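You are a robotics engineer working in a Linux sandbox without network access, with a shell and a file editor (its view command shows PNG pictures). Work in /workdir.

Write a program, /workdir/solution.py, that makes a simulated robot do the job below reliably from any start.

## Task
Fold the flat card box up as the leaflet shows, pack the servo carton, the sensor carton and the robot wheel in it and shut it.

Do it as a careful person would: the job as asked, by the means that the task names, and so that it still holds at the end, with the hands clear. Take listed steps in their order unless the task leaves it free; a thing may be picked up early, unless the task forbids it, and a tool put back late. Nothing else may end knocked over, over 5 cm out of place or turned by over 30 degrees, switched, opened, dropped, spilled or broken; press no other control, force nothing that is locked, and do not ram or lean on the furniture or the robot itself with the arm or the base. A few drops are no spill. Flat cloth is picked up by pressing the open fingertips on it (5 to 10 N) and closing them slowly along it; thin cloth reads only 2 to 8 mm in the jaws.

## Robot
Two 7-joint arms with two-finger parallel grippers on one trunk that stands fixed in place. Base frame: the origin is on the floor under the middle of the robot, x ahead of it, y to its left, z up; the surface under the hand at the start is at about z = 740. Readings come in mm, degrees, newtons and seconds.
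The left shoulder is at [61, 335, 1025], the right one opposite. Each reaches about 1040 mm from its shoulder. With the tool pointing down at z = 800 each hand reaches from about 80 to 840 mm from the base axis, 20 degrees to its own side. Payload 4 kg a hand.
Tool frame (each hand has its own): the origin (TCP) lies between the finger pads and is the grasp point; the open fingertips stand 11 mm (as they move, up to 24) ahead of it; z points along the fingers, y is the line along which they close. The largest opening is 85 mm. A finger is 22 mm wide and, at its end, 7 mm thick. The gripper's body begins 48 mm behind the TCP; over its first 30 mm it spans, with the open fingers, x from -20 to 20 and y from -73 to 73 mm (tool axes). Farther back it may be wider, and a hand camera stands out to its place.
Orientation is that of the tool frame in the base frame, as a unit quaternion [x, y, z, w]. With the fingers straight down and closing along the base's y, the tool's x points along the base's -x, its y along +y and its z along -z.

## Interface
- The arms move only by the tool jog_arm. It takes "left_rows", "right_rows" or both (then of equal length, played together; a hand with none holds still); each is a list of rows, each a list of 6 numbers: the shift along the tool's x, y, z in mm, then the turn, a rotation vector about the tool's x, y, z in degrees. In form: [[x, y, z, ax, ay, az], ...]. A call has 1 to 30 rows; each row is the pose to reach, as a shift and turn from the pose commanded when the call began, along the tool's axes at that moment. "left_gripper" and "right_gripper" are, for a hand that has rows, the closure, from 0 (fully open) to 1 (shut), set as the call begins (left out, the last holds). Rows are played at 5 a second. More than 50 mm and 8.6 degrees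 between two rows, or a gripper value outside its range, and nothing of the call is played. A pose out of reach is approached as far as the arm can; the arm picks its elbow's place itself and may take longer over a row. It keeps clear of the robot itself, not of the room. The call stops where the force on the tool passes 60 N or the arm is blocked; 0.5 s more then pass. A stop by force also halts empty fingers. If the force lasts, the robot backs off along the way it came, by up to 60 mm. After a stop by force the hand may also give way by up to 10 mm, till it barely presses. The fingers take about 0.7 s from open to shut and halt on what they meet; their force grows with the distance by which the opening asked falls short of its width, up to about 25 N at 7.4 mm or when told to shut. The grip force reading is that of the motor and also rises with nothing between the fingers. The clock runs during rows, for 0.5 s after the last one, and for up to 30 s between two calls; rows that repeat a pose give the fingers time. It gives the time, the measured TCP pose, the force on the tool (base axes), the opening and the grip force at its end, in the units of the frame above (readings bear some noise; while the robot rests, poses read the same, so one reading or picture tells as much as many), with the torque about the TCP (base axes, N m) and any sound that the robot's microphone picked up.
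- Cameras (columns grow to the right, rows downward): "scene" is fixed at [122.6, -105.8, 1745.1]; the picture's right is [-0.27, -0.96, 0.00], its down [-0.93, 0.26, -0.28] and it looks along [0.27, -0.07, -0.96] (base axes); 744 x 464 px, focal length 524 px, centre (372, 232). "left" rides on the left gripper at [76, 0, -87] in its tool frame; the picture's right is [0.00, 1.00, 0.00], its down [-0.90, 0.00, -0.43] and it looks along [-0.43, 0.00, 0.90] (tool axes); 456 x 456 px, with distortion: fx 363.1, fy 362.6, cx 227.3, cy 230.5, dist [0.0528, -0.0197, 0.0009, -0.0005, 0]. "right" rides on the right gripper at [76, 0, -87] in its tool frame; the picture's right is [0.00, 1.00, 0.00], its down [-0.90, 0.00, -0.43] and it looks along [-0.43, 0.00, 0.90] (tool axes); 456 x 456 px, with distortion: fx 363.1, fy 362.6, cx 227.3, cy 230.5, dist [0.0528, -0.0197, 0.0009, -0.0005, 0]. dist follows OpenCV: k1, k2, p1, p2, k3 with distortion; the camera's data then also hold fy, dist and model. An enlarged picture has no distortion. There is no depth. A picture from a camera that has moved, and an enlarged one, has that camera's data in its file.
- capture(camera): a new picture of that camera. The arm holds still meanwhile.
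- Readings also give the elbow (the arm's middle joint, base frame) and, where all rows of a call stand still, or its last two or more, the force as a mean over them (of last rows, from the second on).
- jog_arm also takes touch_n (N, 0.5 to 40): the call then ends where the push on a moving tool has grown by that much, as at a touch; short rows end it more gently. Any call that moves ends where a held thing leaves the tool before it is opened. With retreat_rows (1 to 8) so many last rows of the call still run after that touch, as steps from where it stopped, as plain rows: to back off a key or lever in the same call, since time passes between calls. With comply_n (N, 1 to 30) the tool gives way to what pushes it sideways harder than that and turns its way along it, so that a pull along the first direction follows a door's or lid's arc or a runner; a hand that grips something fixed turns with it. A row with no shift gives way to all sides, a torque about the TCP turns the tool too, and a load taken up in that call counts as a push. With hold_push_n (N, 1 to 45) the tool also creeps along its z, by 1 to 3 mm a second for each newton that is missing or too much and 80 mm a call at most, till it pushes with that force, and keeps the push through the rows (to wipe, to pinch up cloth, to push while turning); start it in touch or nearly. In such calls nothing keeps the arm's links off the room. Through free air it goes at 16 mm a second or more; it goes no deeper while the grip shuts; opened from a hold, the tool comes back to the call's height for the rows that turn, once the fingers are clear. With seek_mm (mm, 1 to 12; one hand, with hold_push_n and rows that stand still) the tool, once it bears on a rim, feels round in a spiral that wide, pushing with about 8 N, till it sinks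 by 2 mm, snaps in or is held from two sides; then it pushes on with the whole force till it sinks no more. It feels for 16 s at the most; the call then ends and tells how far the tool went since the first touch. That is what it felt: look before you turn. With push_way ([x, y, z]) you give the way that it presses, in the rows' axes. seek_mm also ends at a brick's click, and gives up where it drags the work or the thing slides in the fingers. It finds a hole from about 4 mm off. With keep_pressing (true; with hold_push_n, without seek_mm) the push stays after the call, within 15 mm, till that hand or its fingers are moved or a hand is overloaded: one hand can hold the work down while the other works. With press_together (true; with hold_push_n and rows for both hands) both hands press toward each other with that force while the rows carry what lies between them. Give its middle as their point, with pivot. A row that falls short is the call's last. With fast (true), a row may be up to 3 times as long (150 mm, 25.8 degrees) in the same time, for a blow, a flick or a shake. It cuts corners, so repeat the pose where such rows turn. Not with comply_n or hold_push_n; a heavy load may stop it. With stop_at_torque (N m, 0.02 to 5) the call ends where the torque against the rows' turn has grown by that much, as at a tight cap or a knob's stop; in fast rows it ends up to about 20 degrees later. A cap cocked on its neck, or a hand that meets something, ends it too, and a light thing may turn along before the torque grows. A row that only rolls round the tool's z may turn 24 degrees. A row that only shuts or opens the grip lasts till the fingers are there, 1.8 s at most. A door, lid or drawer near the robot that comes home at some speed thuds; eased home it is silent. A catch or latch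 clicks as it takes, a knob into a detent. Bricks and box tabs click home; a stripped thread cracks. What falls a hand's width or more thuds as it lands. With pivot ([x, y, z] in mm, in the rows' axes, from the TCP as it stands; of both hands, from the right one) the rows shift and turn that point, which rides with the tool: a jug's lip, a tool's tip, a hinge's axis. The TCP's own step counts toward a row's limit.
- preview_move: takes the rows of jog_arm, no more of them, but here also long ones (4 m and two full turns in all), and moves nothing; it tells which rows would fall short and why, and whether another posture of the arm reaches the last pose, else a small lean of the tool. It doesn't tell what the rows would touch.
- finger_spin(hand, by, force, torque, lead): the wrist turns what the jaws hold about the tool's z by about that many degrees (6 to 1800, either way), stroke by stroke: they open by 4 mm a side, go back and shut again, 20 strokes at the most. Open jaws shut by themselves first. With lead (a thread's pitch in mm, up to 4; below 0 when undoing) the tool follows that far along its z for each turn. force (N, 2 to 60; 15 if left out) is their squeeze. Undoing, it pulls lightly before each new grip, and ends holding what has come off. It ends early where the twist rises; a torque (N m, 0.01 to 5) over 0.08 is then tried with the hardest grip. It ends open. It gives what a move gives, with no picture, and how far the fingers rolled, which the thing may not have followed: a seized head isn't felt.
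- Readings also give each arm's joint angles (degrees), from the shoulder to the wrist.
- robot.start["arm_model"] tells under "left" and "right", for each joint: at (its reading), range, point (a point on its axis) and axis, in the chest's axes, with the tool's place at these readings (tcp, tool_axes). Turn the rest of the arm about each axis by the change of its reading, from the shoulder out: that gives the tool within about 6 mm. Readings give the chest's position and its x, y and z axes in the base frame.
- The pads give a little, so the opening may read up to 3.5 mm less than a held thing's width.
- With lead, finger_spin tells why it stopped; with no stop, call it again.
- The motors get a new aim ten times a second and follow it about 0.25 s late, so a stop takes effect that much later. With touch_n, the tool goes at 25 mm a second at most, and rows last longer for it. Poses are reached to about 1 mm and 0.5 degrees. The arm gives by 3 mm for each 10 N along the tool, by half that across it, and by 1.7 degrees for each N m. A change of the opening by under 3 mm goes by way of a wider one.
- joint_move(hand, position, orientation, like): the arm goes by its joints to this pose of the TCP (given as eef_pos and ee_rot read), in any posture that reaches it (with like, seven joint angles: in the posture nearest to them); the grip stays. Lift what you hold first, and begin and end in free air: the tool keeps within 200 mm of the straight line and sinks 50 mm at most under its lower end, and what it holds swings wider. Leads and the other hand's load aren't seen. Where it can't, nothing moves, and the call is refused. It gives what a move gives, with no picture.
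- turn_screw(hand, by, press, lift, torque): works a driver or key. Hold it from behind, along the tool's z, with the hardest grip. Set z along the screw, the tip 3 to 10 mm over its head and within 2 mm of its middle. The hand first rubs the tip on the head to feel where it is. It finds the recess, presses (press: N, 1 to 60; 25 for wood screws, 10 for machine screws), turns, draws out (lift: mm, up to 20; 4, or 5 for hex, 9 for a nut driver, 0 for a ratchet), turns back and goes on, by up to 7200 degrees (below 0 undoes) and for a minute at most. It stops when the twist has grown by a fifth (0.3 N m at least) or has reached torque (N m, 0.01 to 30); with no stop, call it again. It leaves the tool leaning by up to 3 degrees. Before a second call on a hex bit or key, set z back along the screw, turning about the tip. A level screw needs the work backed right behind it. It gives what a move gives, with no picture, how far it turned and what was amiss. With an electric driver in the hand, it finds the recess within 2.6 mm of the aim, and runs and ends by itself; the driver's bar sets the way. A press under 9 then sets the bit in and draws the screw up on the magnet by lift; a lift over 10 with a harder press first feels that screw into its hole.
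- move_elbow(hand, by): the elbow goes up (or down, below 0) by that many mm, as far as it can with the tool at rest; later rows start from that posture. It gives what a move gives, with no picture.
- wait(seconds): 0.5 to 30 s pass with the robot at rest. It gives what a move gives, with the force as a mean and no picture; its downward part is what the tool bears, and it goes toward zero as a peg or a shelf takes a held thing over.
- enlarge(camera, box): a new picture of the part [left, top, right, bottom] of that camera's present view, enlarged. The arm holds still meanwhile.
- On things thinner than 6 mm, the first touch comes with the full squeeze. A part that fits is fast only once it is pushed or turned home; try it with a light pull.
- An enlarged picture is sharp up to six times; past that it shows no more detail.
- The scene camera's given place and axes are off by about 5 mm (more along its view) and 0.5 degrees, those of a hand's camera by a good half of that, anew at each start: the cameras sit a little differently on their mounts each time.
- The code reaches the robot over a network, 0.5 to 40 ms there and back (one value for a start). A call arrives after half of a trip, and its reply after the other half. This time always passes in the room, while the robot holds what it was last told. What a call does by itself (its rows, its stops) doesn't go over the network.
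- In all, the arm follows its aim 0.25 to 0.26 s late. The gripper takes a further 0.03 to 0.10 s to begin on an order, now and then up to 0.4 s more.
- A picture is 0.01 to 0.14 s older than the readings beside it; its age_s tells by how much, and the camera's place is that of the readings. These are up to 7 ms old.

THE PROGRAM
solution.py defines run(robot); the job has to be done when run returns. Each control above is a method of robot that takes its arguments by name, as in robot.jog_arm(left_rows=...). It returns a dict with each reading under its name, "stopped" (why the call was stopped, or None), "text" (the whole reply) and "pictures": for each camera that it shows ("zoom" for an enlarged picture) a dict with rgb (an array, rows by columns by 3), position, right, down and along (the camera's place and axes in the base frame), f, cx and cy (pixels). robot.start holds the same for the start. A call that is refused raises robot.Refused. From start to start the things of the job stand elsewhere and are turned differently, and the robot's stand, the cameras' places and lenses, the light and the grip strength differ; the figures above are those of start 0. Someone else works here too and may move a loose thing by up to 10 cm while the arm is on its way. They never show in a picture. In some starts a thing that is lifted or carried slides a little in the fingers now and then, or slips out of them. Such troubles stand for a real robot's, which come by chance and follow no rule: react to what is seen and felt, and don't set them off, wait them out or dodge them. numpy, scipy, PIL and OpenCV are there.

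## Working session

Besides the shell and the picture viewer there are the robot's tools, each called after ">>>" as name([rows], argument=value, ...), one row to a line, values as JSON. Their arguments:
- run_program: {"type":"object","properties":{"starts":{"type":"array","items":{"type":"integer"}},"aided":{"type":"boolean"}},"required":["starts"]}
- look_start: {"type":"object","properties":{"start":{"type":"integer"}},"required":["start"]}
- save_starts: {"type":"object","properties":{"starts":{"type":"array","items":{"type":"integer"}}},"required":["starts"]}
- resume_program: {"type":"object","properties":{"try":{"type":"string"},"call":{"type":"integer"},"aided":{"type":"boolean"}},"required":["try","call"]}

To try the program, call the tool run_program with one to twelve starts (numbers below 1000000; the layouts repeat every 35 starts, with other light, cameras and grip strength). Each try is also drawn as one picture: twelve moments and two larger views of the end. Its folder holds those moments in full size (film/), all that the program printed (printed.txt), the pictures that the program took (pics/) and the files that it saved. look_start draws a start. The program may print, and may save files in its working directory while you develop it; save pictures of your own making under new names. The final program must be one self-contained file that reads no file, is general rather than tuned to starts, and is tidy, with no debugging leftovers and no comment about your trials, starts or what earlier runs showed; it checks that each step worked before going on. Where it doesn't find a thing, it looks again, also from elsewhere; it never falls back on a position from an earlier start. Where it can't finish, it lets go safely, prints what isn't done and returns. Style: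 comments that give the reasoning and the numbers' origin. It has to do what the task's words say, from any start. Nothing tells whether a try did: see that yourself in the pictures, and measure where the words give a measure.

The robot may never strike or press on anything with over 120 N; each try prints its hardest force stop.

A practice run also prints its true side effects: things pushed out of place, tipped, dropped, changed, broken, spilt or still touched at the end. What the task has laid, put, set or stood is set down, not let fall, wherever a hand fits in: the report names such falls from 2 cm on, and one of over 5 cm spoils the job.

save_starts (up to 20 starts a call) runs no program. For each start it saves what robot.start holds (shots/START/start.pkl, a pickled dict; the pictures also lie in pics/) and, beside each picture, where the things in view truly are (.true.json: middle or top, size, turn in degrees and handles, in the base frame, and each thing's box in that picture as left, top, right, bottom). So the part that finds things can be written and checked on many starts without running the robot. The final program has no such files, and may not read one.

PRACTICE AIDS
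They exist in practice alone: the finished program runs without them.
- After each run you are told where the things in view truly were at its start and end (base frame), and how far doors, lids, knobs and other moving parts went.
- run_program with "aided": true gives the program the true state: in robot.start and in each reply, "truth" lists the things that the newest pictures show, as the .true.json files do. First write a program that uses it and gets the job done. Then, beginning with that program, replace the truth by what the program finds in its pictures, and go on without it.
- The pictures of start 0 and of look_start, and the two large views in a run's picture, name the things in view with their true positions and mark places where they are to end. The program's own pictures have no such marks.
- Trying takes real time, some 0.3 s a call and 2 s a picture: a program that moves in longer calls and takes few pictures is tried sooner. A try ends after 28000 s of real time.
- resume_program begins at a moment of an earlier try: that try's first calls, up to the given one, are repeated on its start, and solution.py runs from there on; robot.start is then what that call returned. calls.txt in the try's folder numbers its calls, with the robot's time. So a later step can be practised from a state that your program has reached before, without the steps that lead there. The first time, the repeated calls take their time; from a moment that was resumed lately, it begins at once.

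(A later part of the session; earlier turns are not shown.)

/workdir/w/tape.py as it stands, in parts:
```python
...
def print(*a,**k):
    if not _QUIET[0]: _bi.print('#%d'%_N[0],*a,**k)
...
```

View /workdir/w/m.png

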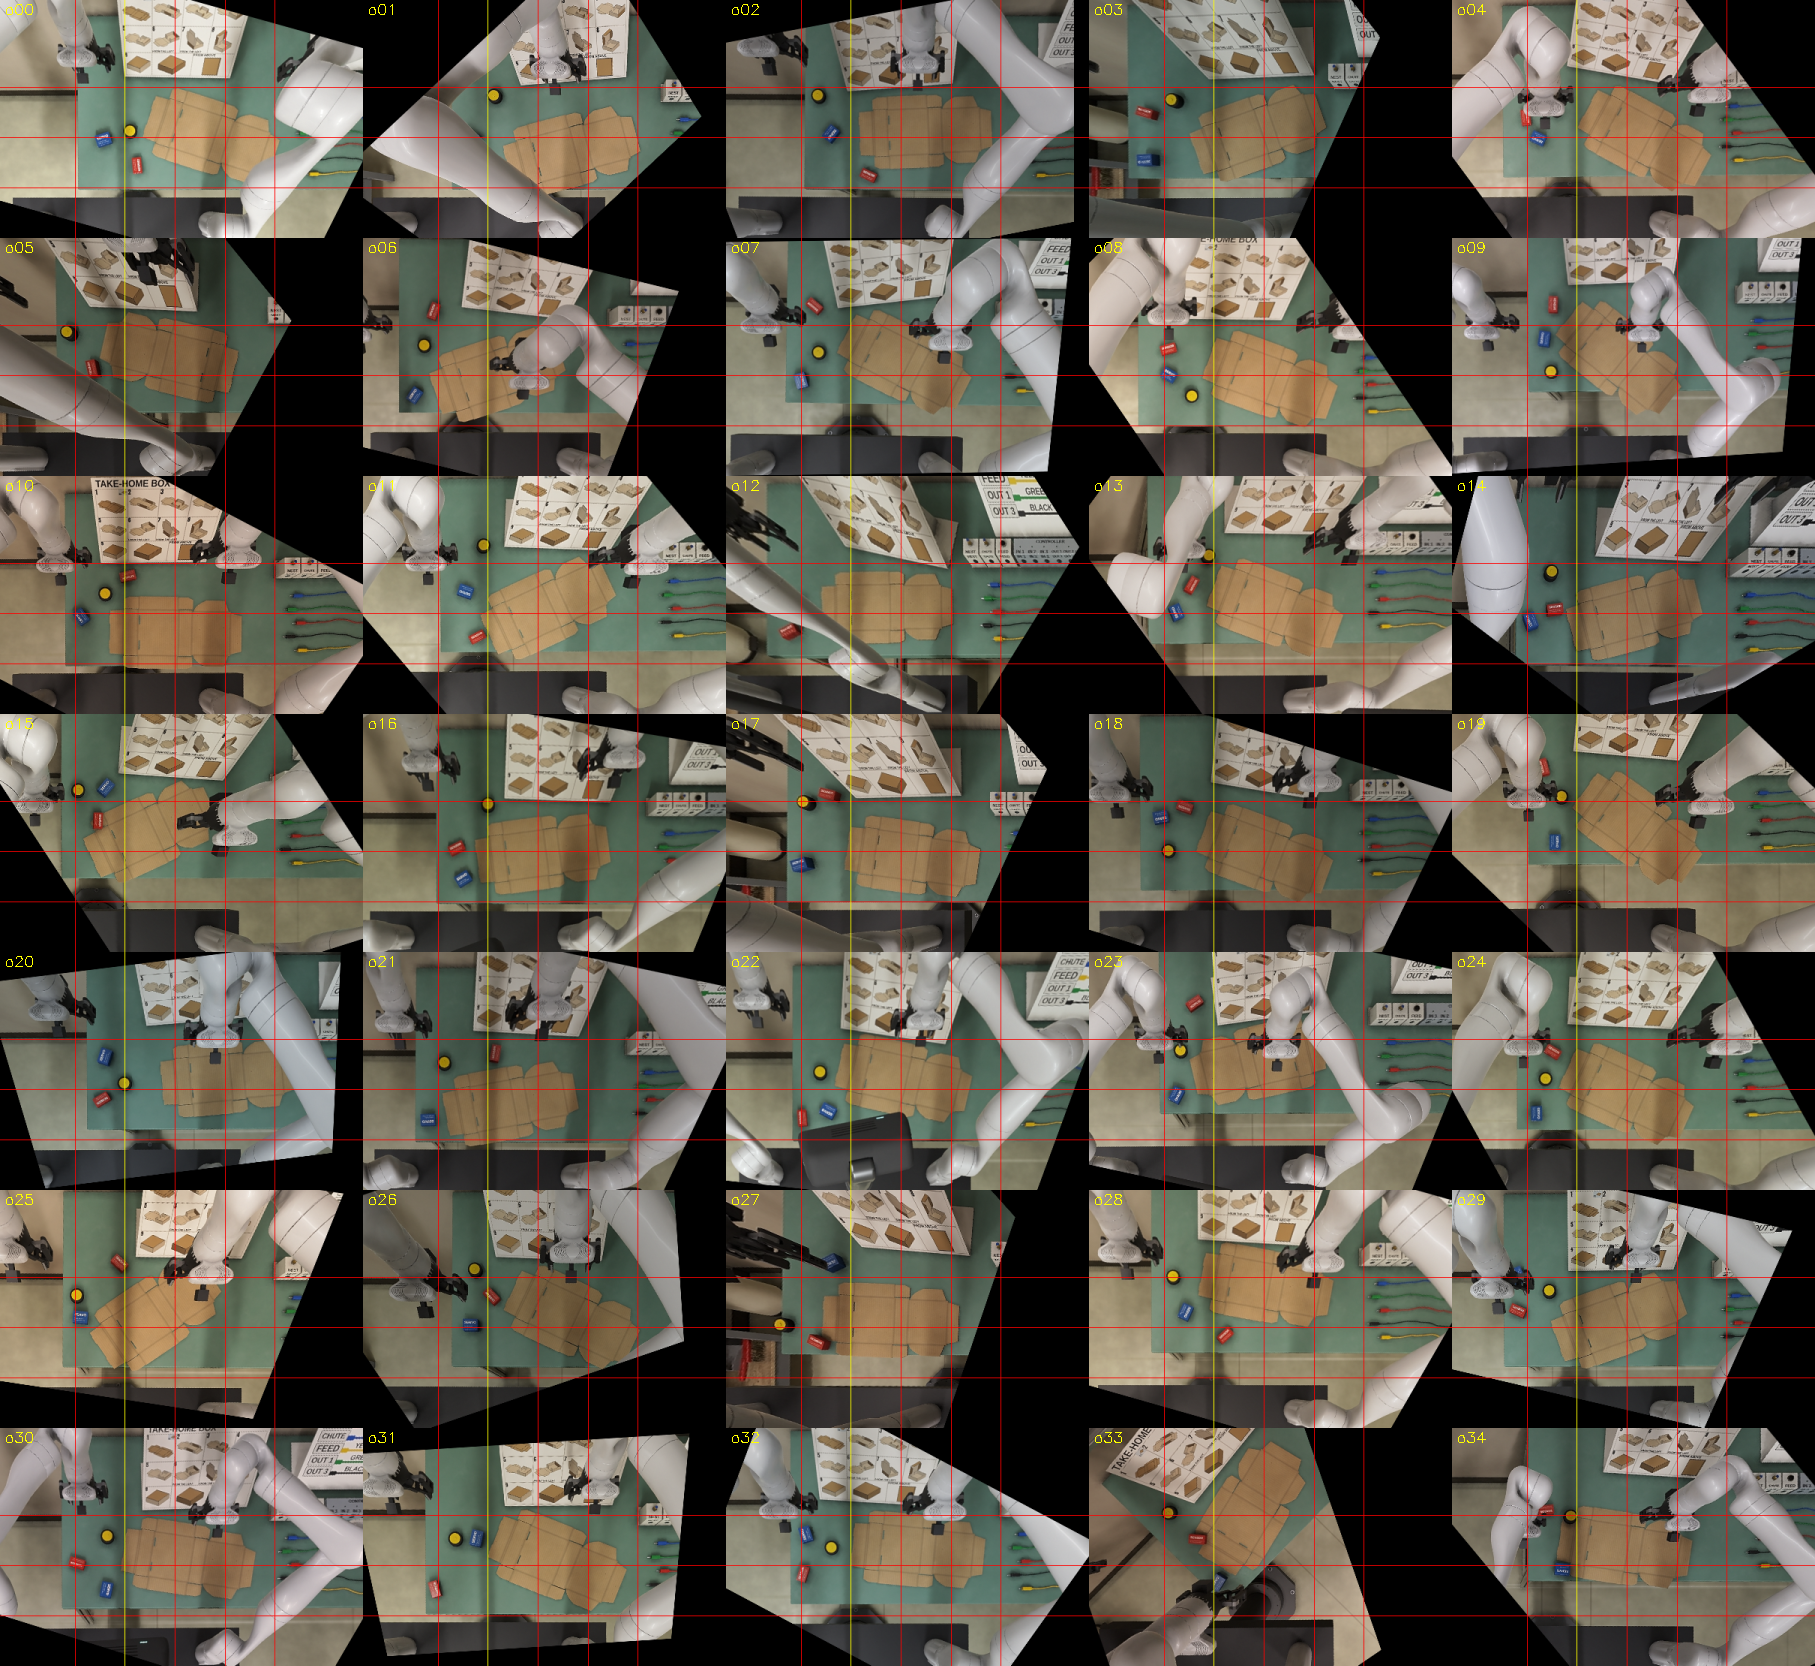

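```bash
cd /workdir; ls; ls w; ls runs | tail -30; nproc; free -g
```

```text
pics
runs
shots
solution.py
start0
w
e1.py
e2.py
e3.py
e4.py
leaf.png
lib.py
m.png
mk.sh
mont.py
o00.png
o01.png
o02.png
o03.png
o04.png
o05.png
o06.png
o07.png
o08.png
o09.png
o10.png
o11.png
o12.png
o13.png
o14.png
o15.png
o16.png
o17.png
o18.png
o19.png
o20.png
o21.png
o22.png
o23.png
o24.png
o25.png
o26.png
o27.png
o28.png
o29.png
o30.png
o31.png
o32.png
o33.png
o34.png
ortho.png
ortho.py
ortho_raw.png
sheet0.png
sheet1.png
sheet2.png
tape.py
003_start0
004_start3
005_start3
006_start10
007_start2
008_start2
009_start2
010_start2
011_start2
012_start2
013_start2
014_start2
015_start2
016_start2
017_start2
018_start2
019_start2
2
               total        used        free      shared  buff/cache   available
Mem:               3           0           3           0           0           3
Swap:              0           0           0
```

```bash
cd /workdir; cat w/lib.py; cat w/tape.py; cat w/mk.sh; cat w/e4.py
```

```text
import numpy as np, cv2, pickle, time
from scipy.spatial.transform import Rotation as Rot
np.set_printoptions(precision=1,suppress=True,linewidth=200)
V=lambda *a: np.array(a,float)
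def unit(v): v=np.asarray(v,float); return v/np.linalg.norm(v)
def rot(axis,deg): return Rot.from_rotvec(unit(axis)*np.radians(deg)).as_matrix()
def frame(z,x):
    z=unit(z); x=unit(np.asarray(x,float)-z*np.dot(x,z)); return np.c_[x,np.cross(z,x),z]
def down(az): return frame([0,0,-1],[np.cos(np.radians(az)),np.sin(np.radians(az)),0])
class Bot:
    def __init__(s,robot):
        s.r=robot; s.last=robot.start; s.cmd={h:s.pose(h) for h in ('left','right')}; s.n=0
    def pose(s,h): return V(*s.last[h+'_eef_pos']),Rot.from_quat(s.last[h+'_ee_rot']).as_matrix()
    def force(s,h): return V(*s.last[h+'_ft_force'])
    def call(s,name,**k):
        r=getattr(s.r,name)(**k); s.n+=1
        if 'left_eef_pos' in r: s.last=r
        return r
    def play(s,paths,grip={},**kw):
        n=max(len(p) for p in paths.values())
        paths={h:p+[p[-1]]*(n-len(p)) for h,p in paths.items()}
        for i in range(0,n,30):
            a=dict(kw)
            for h,p in paths.items():
                p0,R0=s.cmd[h]
                a[h+'_rows']=[[float(v) for v in np.r_[R0.T@(q-p0),np.degrees(Rot.from_matrix(R0.T@R).as_rotvec())]] for q,R in p[i:i+30]]
                if h in grip: a[h+'_gripper']=grip[h]
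            r=s.call('jog_arm',**a)
            for h,p in paths.items(): s.cmd[h]=p[i:i+30][-1]
            if extra(r): print('   >>',[e[:70] for e in extra(r)])
            if r['stopped']:
                for h in paths: s.cmd[h]=s.pose(h)
                break
        return r
    def line(s,a,b,step=45,turn=8,n=1):
        (p,R),(q,Q)=a,b; w=Rot.from_matrix(R.T@Q).as_rotvec()
        n=max(n,int(np.ceil(max(np.linalg.norm(q-p)/step,np.degrees(np.linalg.norm(w))/turn))))
        return [(p+(q-p)*k/n,R@Rot.from_rotvec(w*k/n).as_matrix()) for k in range(1,n+1)]
    def route(s,h,way,step=45,turn=8):
        out=[];a=s.cmd[h]
        for b in way: out+=s.line(a,b,step,turn); a=b
        return out
    def go(s,h,p=None,R=None,step=45,grip=None,hold=0,**kw):
        p=s.cmd[h][0] if p is None else V(*p); R=s.cmd[h][1] if R is None else R
        return s.play({h:s.route(h,[(p,R)],step)+[(p,R)]*hold},{} if grip is None else {h:grip},**kw)
    def show(s,h,tag=''):
        p,R=s.pose(h); q,Q=s.cmd[h]
        print(tag,h,'t',s.last['time'],'p',p,'err',p-q,np.degrees(Rot.from_matrix(R@Q.T).as_rotvec()),'F',s.force(h),'w',s.last[h+'_gripper_width'])
    def truth(s,cams=('scene',)):
        d={}
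        for c in cams:
            r=s.r.capture(camera=c); s.n+=1
            for t in r.get('truth',[]): d[t['name'].replace('flat card box ','')]=t
        return d
    def angles(s,tag='',cams=('scene',)):
        d=s.truth(cams); b=d.get('flat card box')
        print(tag,'n',s.n,{k:t['now'] for k,t in d.items() if 'now' in t}, b and (b['centre'],b['yaw'],b['tilt']))
        return d
class Arm:
    def __init__(s,start,h):
        m=start['arm_model'][h]; s.h=h
        s.at=V(*m['at']); s.lim=np.array(m['range']); s.pt=np.array(m['point'])+start['chest position']
        s.ax=np.array([unit(a) for a in m['axis']]); s.tcp=V(*m['tcp'])+start['chest position']
        s.R=Rot.from_matrix(np.array(m['tool_axes']).T).as_matrix()
        s.K=[np.array([[0,-a[2],a[1]],[a[2],0,-a[0]],[-a[1],a[0],0]]) for a in s.ax]
    def fk(s,q):
        R=np.eye(3); t=np.zeros(3); P=np.zeros((7,3)); A=np.zeros((7,3))
        for i,d in enumerate(np.radians(q-s.at)):
            P[i]=R@s.pt[i]+t; A[i]=R@s.ax[i]
            Ri=np.eye(3)+np.sin(d)*s.K[i]+(1-np.cos(d))*s.K[i]@s.K[i]
            R=R@Ri; t=P[i]-R@s.pt[i]
        return R@s.tcp+t,R@s.R,P,A
    def ik(s,p,R,q,it=60,pull=0.3):
        q=np.array(q,float)
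        for k in range(it):
            t,Q,P,A=s.fk(q)
            e=np.r_[p-t,300*Rot.from_matrix(R@Q.T).as_rotvec()]
            J=np.r_[np.cross(A,t-P).T,300*A.T]
            Ji=J.T@np.linalg.inv(J@J.T+100*np.eye(6))
            g=-(np.eye(7)-Ji@J)@s.grad(q,P,A)*pull*(k<it-8)
            d=np.degrees(Ji@e+g); d*=min(1,15/max(1e-9,abs(d).max()))
            q=np.clip(q+d,s.lim[:,0],s.lim[:,1])
        return q,np.linalg.norm(e)
    def grad(s,q,P,A):
        mid=s.lim.mean(1); half=(s.lim[:,1]-s.lim[:,0])/2
        u=(q-mid)/half
        g=u**5*1.0
        g[:3]-=np.cross(A[:3],P[3]-P[:3])[:,2]/420*0.7
        return g
    def best(s,p,R):
        out=[]
        sg=1 if s.h=='left' else -1
        for j3 in (-50*sg,0,50*sg):
            for j7 in (-120,0,120):
                q,e=s.ik(p,R,[20*sg,40,j3,90,0,50,j7])
                if e<2:
                    m=(np.minimum(q-s.lim[:,0],s.lim[:,1]-q)).min()
                    out.append((min(m,25)+s.fk(q)[2][3,2]/20,q))
        return max(out,key=lambda o:o[0])[1] if out else None
def jmove(b,h,p,R,like=None):
    if like is None: like=Arm(b.r.start,h).best(p,R)
    r=b.call('joint_move',hand=h,position=[float(v) for v in p],orientation=[float(v) for v in Rot.from_matrix(R).as_quat()],like=[float(v) for v in like])
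    b.cmd[h]=(p,R); print('jm',h,like,r[h+'_joint angles'],r['stopped'],extra(r))
    return r
def extra(r):
    return [l for l in r['text'].split('\n') if not l.startswith(('time','chest','left_eef','right_eef','left_ee','right_ee','left_ft','right_ft','left_grip','right_grip','left_joint','right_joint','left_elbow','right_elbow','left joints','right joints','left_mean','right_mean','truth','left_still','right_still'))]

import pickle as _pk, traceback as _tb
class _Tape:
    def __init__(s,robot):
        s.r=robot; s.Refused=robot.Refused; s.log=[]; s.old=[]
        s.start=robot.start
        if _RESUME:
            st,old=_pk.load(open('/workdir/runs/%s/tape.pkl'%_RESUME[0],'rb')); s.start=st; s.old=old[:_RESUME[1]]
    def __getattr__(s,name):
        def f(**k):
            i=len(s.log)
            if i<len(s.old):
                if s.old[i][0]!=name: print('TAPE MISMATCH',i+1,s.old[i][0],name)
                r=s.old[i][2]
                if i==len(s.old)-1: _QUIET[0]=False
            else: r=getattr(s.r,name)(**k)
            s.log.append((name,k,r)); _N[0]=len(s.log); return r
        return f
_N=[0]
_QUIET=[bool(_RESUME)]
import builtins as _bi
def print(*a,**k):
    if not _QUIET[0]: _bi.print('#%d'%_N[0],*a,**k)
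_run=run
def run(robot):
    t=_Tape(robot)
    try: _run(t)
    except Exception: _bi.print(_tb.format_exc()[-1200:])
    finally: _pk.dump((t.start,t.log),open('tape.pkl','wb'))
#!/bin/bash
# mk.sh "files" [try call]
cd /workdir
if [ -n "$2" ]; then R="_RESUME=('$2',$3)"; else R="_RESUME=None"; fi
(cat $1; echo; echo $R; cat w/tape.py) > solution.py
python3 -c "import ast;ast.parse(open('solution.py').read())"
def run(robot):
    b=Bot(robot)
    T={t['name']:t for t in robot.start['truth']}
    bx=T['flat card box']; a=bx['yaw']; B=rot([0,0,1],a); O=V(*bx['centre'][:2],740)
    W=lambda x,y,z: O+B@V(x,y,z)
    TIP=24
    def tcp(p,R): return p-R[:,2]*TIP
    def tip(h): p,R=b.pose(h); return B.T@(p+R[:,2]*TIP-O)
    def sh(h,tag): print(tag,h,'tip',tip(h),'F',B.T@V(*b.last.get(h+'_mean force',b.force(h))))
    def ang(tag=''):
        t=b.truth(); print(tag,{k:t[k]['now'] for k in t if 'right' in k and 'wing' not in k},t.get('flat card box',{}).get('centre'),t.get('flat card box',{}).get('yaw'))
    RR=B@frame([0.3,-np.sin(np.radians(35)),-np.cos(np.radians(35))],[0,-1,0])
    RL=B@frame([0,0,-1],[1,0,0])
    jmove(b,'right',tcp(W(-30,20,160),RR),RR)
    jmove(b,'left',tcp(W(170,-10,200),RL),RL)
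    b.play({'right':b.route('right',[(tcp(W(-30,-10,25),RR),RR)]),'left':b.route('left',[(tcp(W(160,-5,15),RL),RL)])},{'left':1,'right':1})
    r=b.go('right',tcp(W(-30,-10,-10),RR),step=1.5,touch_n=3); sh('right','touch')
    r=b.go('right',hold=8,hold_push_n=35,push_way=list(RR.T@V(0,0,-1)),keep_pressing=True); sh('right','press')
    r=b.go('left',tcp(W(160,-5,-10),RL),step=1,touch_n=3); sh('left','touch')
    pw=list(RL.T@B@V(-1,0,0))
    b.go('left',hold=14,hold_push_n=16,push_way=pw); sh('left','push'); b.cmd['left']=b.pose('left')
    L=53.2
    def d(th):
        c,s=np.cos(np.radians(th)),np.sin(np.radians(th))
        return B@V(L*c+1.5*s,0,L*s-1.5*c)
    last=0
    for th in range(4,53,4):
        p0=b.cmd['left'][0]
        H=(B.T@V(*b.last.get('left_mean force',b.force('left'))))[0]
        c=B@V(-np.clip((16-H)*0.25,-1,1.5),0,0)
        r=b.play({'left':[(p0+d(th)-d(last)+c,RL)]*3}); last=th
        t=b.truth(); now=t['right side']['now']
        F=B.T@V(*b.last.get('left_mean force',b.force('left'))); a=np.radians(now); print(tip('left'),F,now,'ez %.1f T %.1f'%(1.5+L*np.sin(a),F[0]*np.sin(a)-F[2]*np.cos(a)))
        if th>6 and now<1: break
    def ang(tag=''):
        t=b.truth(('scene','right')); print(tag,t.get('right side',{}).get('now'),t.get('flat card box',{}).get('centre'),t.get('flat card box',{}).get('yaw')); return t
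    b.go('left',b.cmd['left'][0]+B@V(40,0,10)); t=ang()
    b.r.wait(seconds=5); ang('5s')
    b.r.wait(seconds=25); ang('30s')
    O=V(*t['flat card box']['centre'][:2],740)
    b.go('left',tcp(W(175,-5,25),RL))
    for th in (90,105,120):
        a=np.radians(th); z=28
        x=91.5+(z-1.5)/np.tan(a)+1.5/np.sin(a)+11
        b.go('left',tcp(W(x,-5,z),RL),step=8,hold=3); sh('left',th); ang('held')
        b.go('left',tcp(W(150,-5,z),RL),step=15); ang('rel')
        b.r.wait(seconds=20); ang('20s')
    b.cmd['left']=b.pose('left')
    b.go('left',tcp(W(78,-5,29),RL),step=8,hold=3); ang('held'); b.r.wait(seconds=30); ang('held30')
    b.go('left',tcp(W(150,-5,29),RL),step=15); ang('rel')
    for n in (1,2,4,8):
        b.go('left',tcp(W(80,-5,29),RL),step=8,hold=3)
        for i in range(n): b.r.wait(seconds=30)
        t=ang('held %d'%(30*n)); sh('left',[t[k]['now'] for k in t if 'right' in k and 'ear' in k])
        b.go('left',tcp(W(150,-5,29),RL),step=15); ang('rel')
    b.r.wait(seconds=30);b.r.wait(seconds=30); ang('60s')
```

View /workdir/start0/pics/000_scene.png

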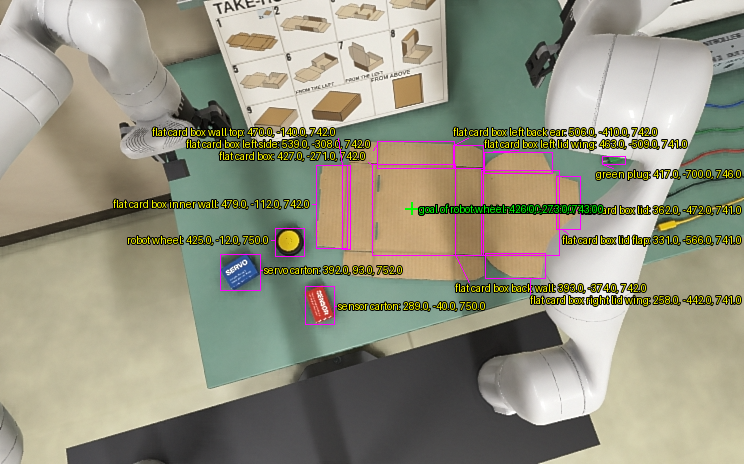

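View /workdir/w/leaf.png

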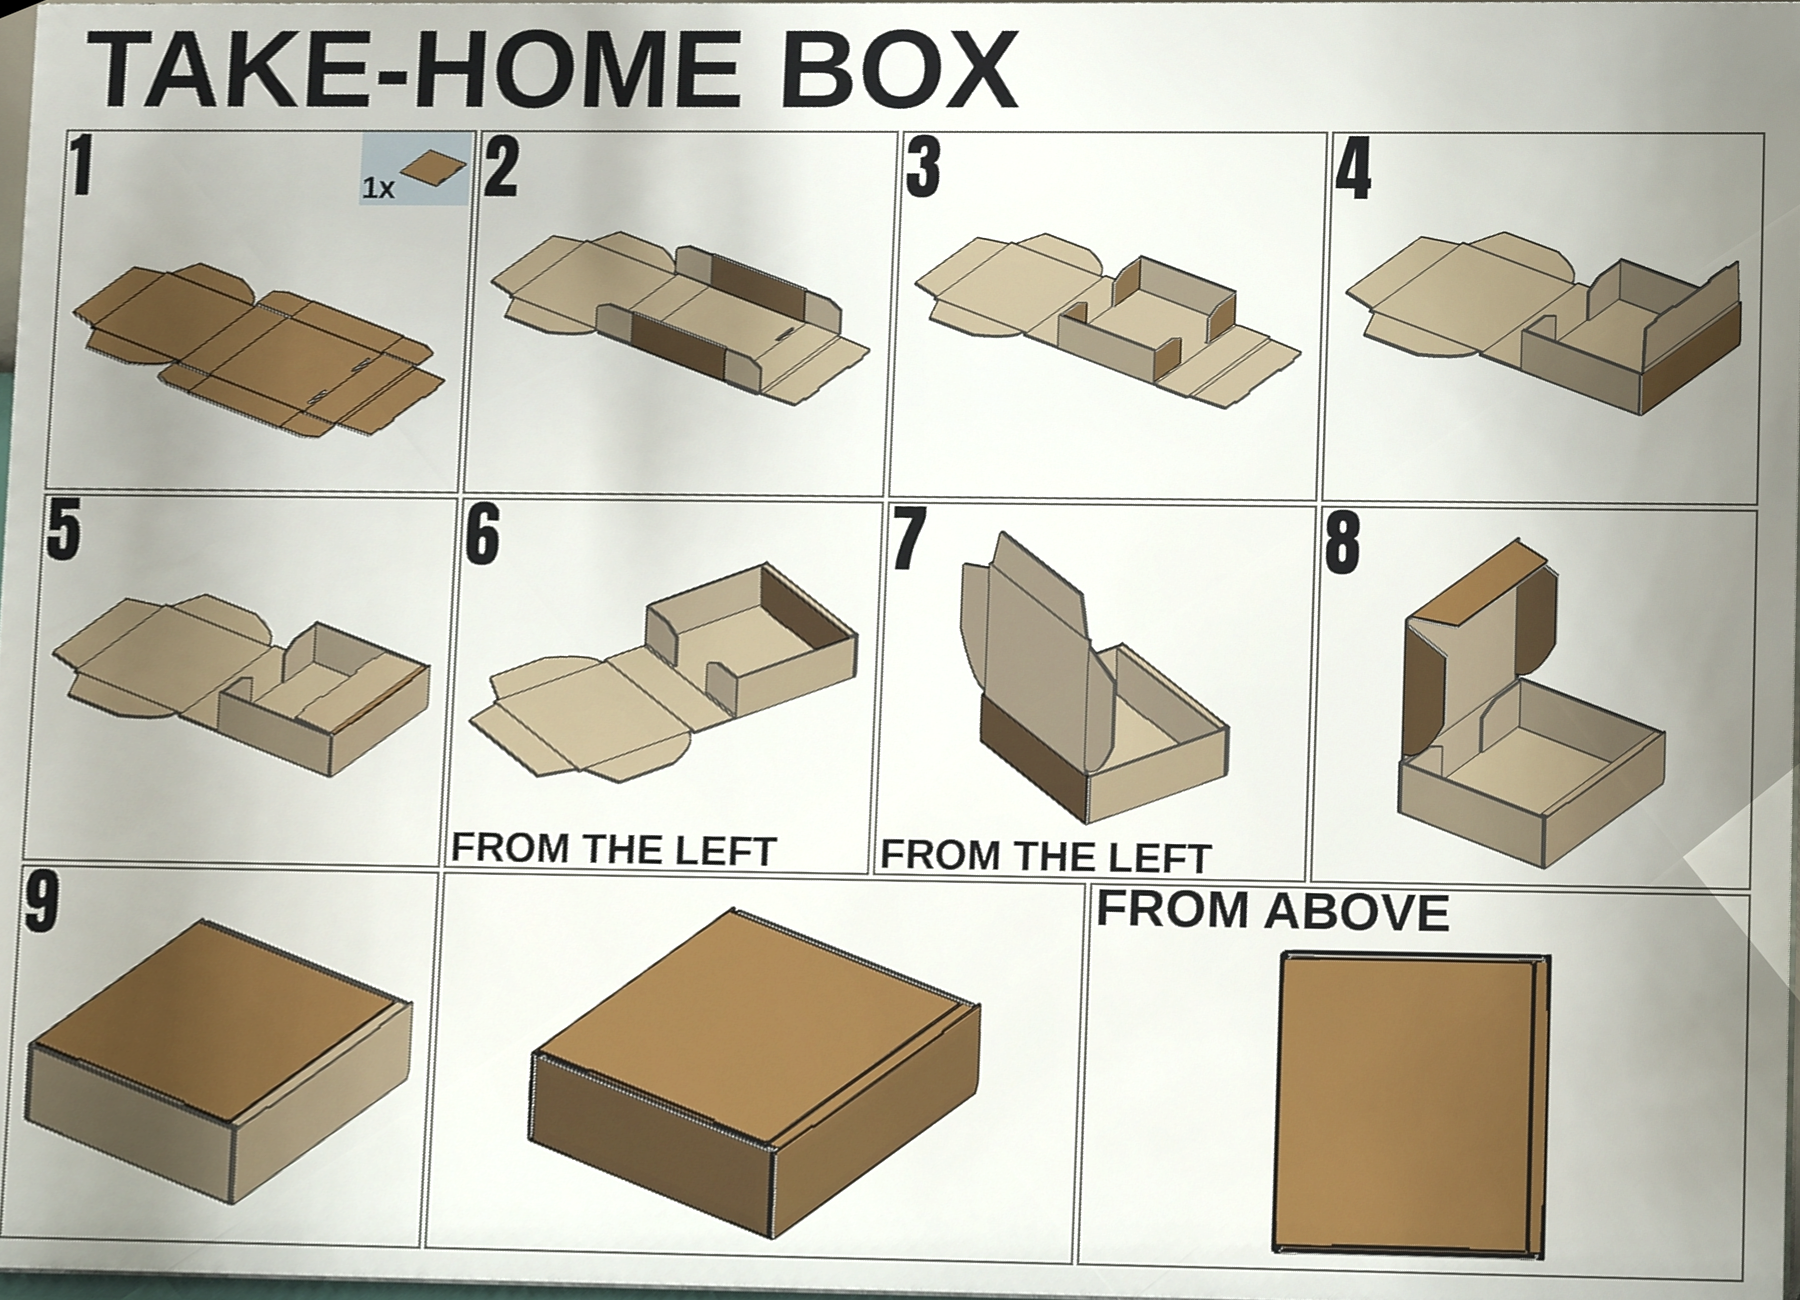

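View /workdir/w/ortho_raw.png

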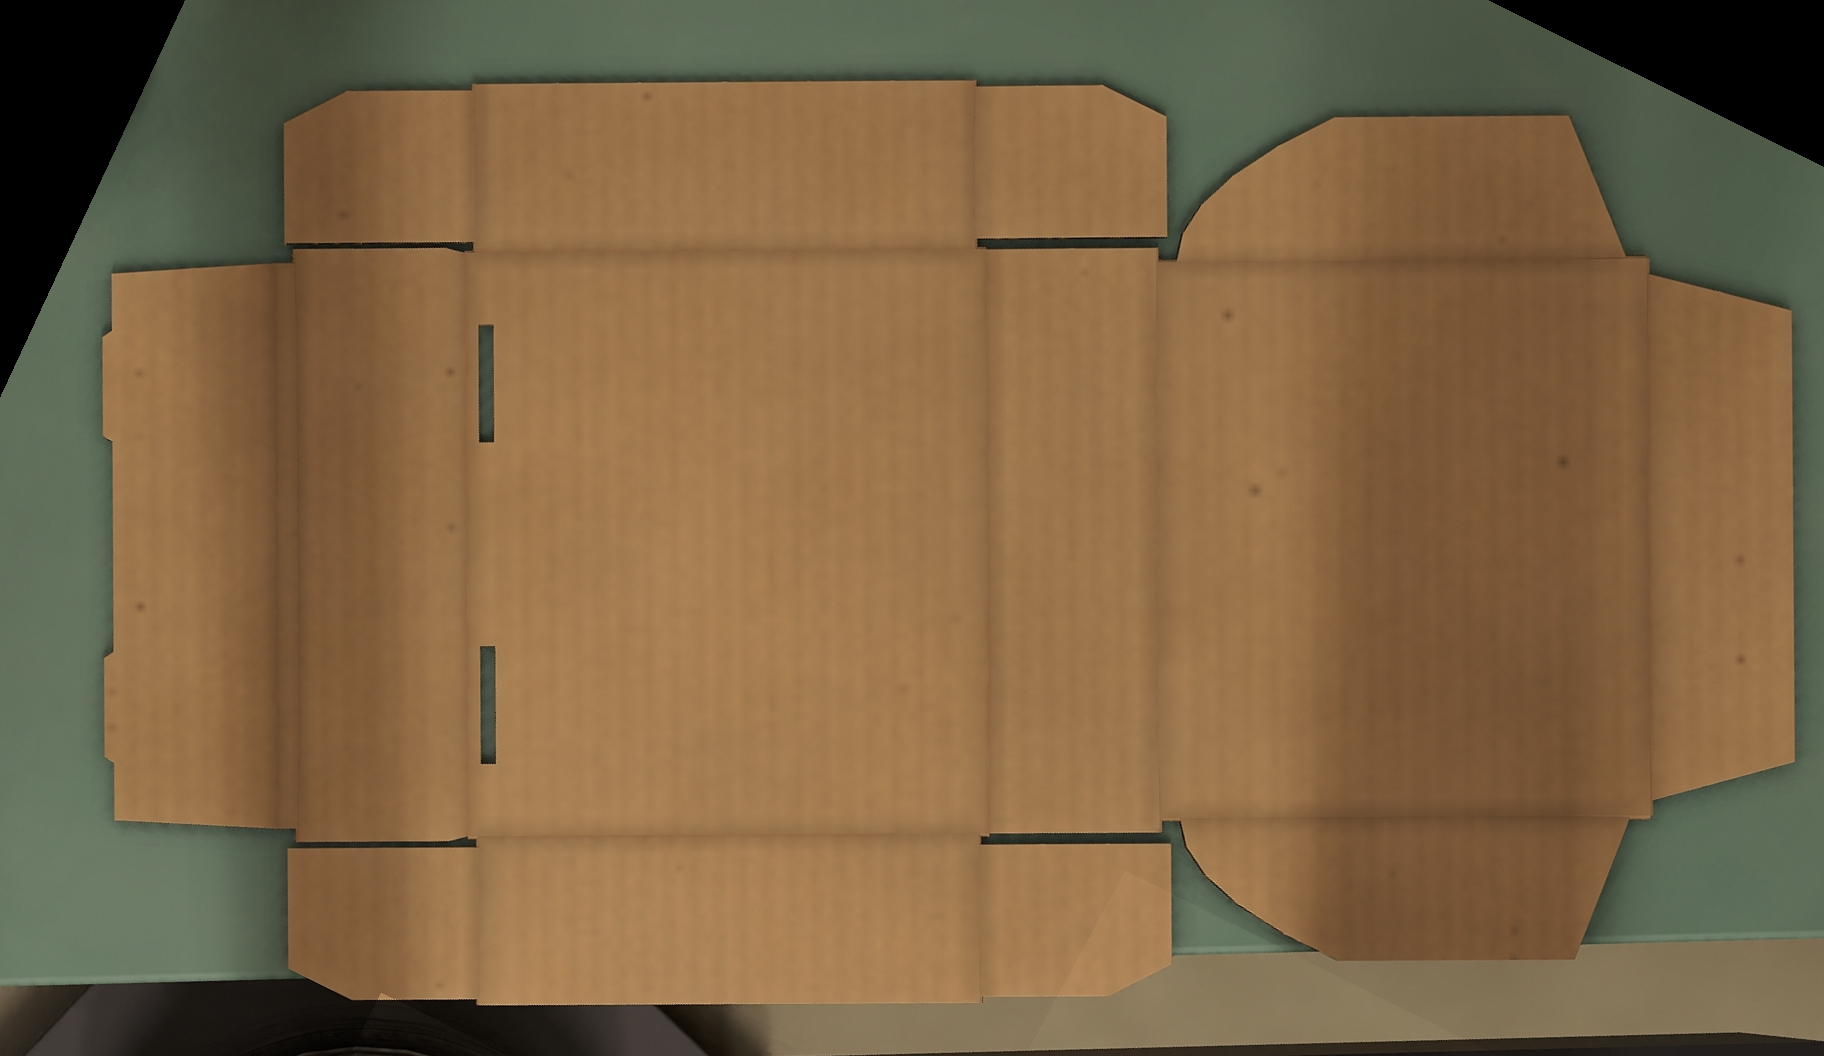

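```bash
cd /workdir; python3 -c "
import json
d=json.load(open('shots/2/pics/000_scene.true.json'))
for t in (d if isinstance(d,list) else d.get('things',d)): print(t)
"; ls shots/2/pics runs/019_start2 runs/019_start2/*|head -60
```

```text
{'name': 'flat card box', 'centre': [425.0, -216.0, 741.0], 'size': [183.0, 163.0, 3.0], 'yaw': -177.0, 'tilt': 0, 'foot_top_z': [740.0, 743.0], 'box': [356, 158, 450, 257]}
{'name': 'servo carton', 'centre': [411.0, 88.0, 752.0], 'size': [58.0, 44.0, 24.0], 'yaw': 141.0, 'tilt': 0, 'foot_top_z': [740.0, 764.0], 'box': [233, 165, 272, 202]}
{'name': 'flat card box inside', 'top': [425.0, -217.0, 743.0], 'size': [156.0, 126.0], 'yaw': -177.0}
{'name': 'sensor carton', 'centre': [248.0, -61.0, 750.0], 'size': [62.0, 36.0, 20.0], 'yaw': -115.0, 'tilt': 0, 'foot_top_z': [740.0, 760.0], 'box': [288, 259, 326, 294]}
{'name': 'robot wheel', 'centre': [561.0, 141.0, 750.0], 'size': [55.0, 55.0, 20.0], 'yaw': 131.0, 'tilt': 0, 'foot_top_z': [740.0, 760.0], 'box': [233, 99, 261, 127]}
{'name': 'flat card box left side', 'centre': [543.0, -210.0, 741.0], 'moves': 'turns', 'axis': [0.05, -1.0, 0.0], 'pivot': [517.0, -211.0, 741.0], 'now': 0.0, 'shut_open': [90.0, 0.0], 'box': [372, 135, 452, 169]}
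{'name': 'box leaflet', 'centre': [697.0, -174.0, 873.0], 'size': [420.0, 193.0, 265.0], 'yaw': -86.0, 'tilt': 0, 'foot_top_z': [740.0, 1005.0], 'box': [298, 0, 523, 134]}
{'name': 'flat card box left back ear', 'centre': [548.0, -317.0, 741.0], 'handles': [[539.0, -341.0, 741.0]], 'moves': 'turns', 'axis': [-1.0, -0.05, 0.0], 'pivot': [548.0, -288.0, 741.0], 'now': 0.0, 'shut_open': [90.0, 0.0], 'box': [449, 146, 480, 172]}
{'name': 'flat card box back wall', 'centre': [430.0, -324.0, 741.0], 'moves': 'turns', 'axis': [-1.0, -0.05, 0.0], 'pivot': [429.0, -297.0, 741.0], 'now': -0.0, 'shut_open': [90.0, 0.0], 'box': [440, 169, 477, 261]}
{'name': 'flat card box left front ear', 'centre': [538.0, -103.0, 741.0], 'handles': [[526.0, -80.0, 741.0]], 'moves': 'turns', 'axis': [1.0, 0.05, 0.0], 'pivot': [540.0, -132.0, 741.0], 'now': -0.0, 'shut_open': [90.0, 0.0], 'box': [343, 133, 375, 158]}
{'name': 'flat card box front wall', 'centre': [420.0, -107.0, 741.0], 'moves': 'turns', 'axis': [1.0, 0.05, 0.0], 'pivot': [421.0, -134.0, 741.0], 'now': -0.0, 'shut_open': [90.0, 0.0], 'box': [329, 154, 370, 245]}
{'name': 'flat card box wall top', 'centre': [419.0, -78.0, 741.0], 'moves': 'turns', 'axis': [1.0, 0.05, 0.0], 'pivot': [419.0, -81.0, 741.0], 'now': -0.0, 'shut_open': [90.0, 0.0], 'box': [326, 156, 344, 239]}
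{'name': 'flat card box right side', 'centre': [307.0, -221.0, 741.0], 'moves': 'turns', 'axis': [-0.05, 1.0, 0.0], 'pivot': [334.0, -220.0, 741.0], 'now': 0.0, 'shut_open': [90.0, 0.0], 'box': [353, 245, 439, 283]}
{'name': 'flat card box lid', 'centre': [435.0, -427.0, 741.0], 'moves': 'turns', 'axis': [-1.0, -0.05, 0.0], 'pivot': [432.0, -350.0, 741.0], 'now': 0.0, 'shut_open': [90.0, 0.0], 'box': [468, 175, 553, 270]}
{'name': 'flat card box left lid wing', 'centre': [543.0, -425.0, 741.0], 'handles': [[560.0, -437.0, 741.0]], 'moves': 'turns', 'axis': [0.05, -1.0, 0.0], 'pivot': [522.0, -423.0, 741.0], 'now': 0.0, 'shut_open': [90.0, 0.0], 'box': [480, 158, 549, 184]}
{'name': 'flat card box right back ear', 'centre': [312.0, -329.0, 741.0], 'handles': [[318.0, -351.0, 741.0]], 'moves': 'turns', 'axis': [-1.0, -0.05, 0.0], 'pivot': [310.0, -299.0, 741.0], 'now': 0.0, 'shut_open': [90.0, 0.0], 'box': [435, 258, 469, 285]}
runs/019_start2/calls.txt
runs/019_start2/film.png
runs/019_start2/printed.txt
runs/019_start2/solution.py
runs/019_start2/tape.pkl

runs/019_start2:
calls.txt
film
film.png
pics
printed.txt
solution.py
tape.pkl

runs/019_start2/film:
00_145s.png
01_214s.png
02_249s.png
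03_280s.png
04_315s.png
05_406s.png
06_408s.png
07_503s.png
08_564s.png
09_655s.png
10_718s.png
11_718s.png

runs/019_start2/pics:
096_right.json
096_right.png
100_scene.json
100_scene.png
101_right.json
101_right.png
103_scene.json
103_scene.png
104_right.json
104_right.png
110_scene.json
110_scene.png
111_right.json
111_right.png
113_scene.json
113_scene.png
114_right.json
114_right.png
124_scene.json
124_scene.png
125_right.json
125_right.png
127_scene.json
127_scene.png
128_right.json
128_right.png
145_scene.json
145_scene.png
146_right.json
146_right.png
```

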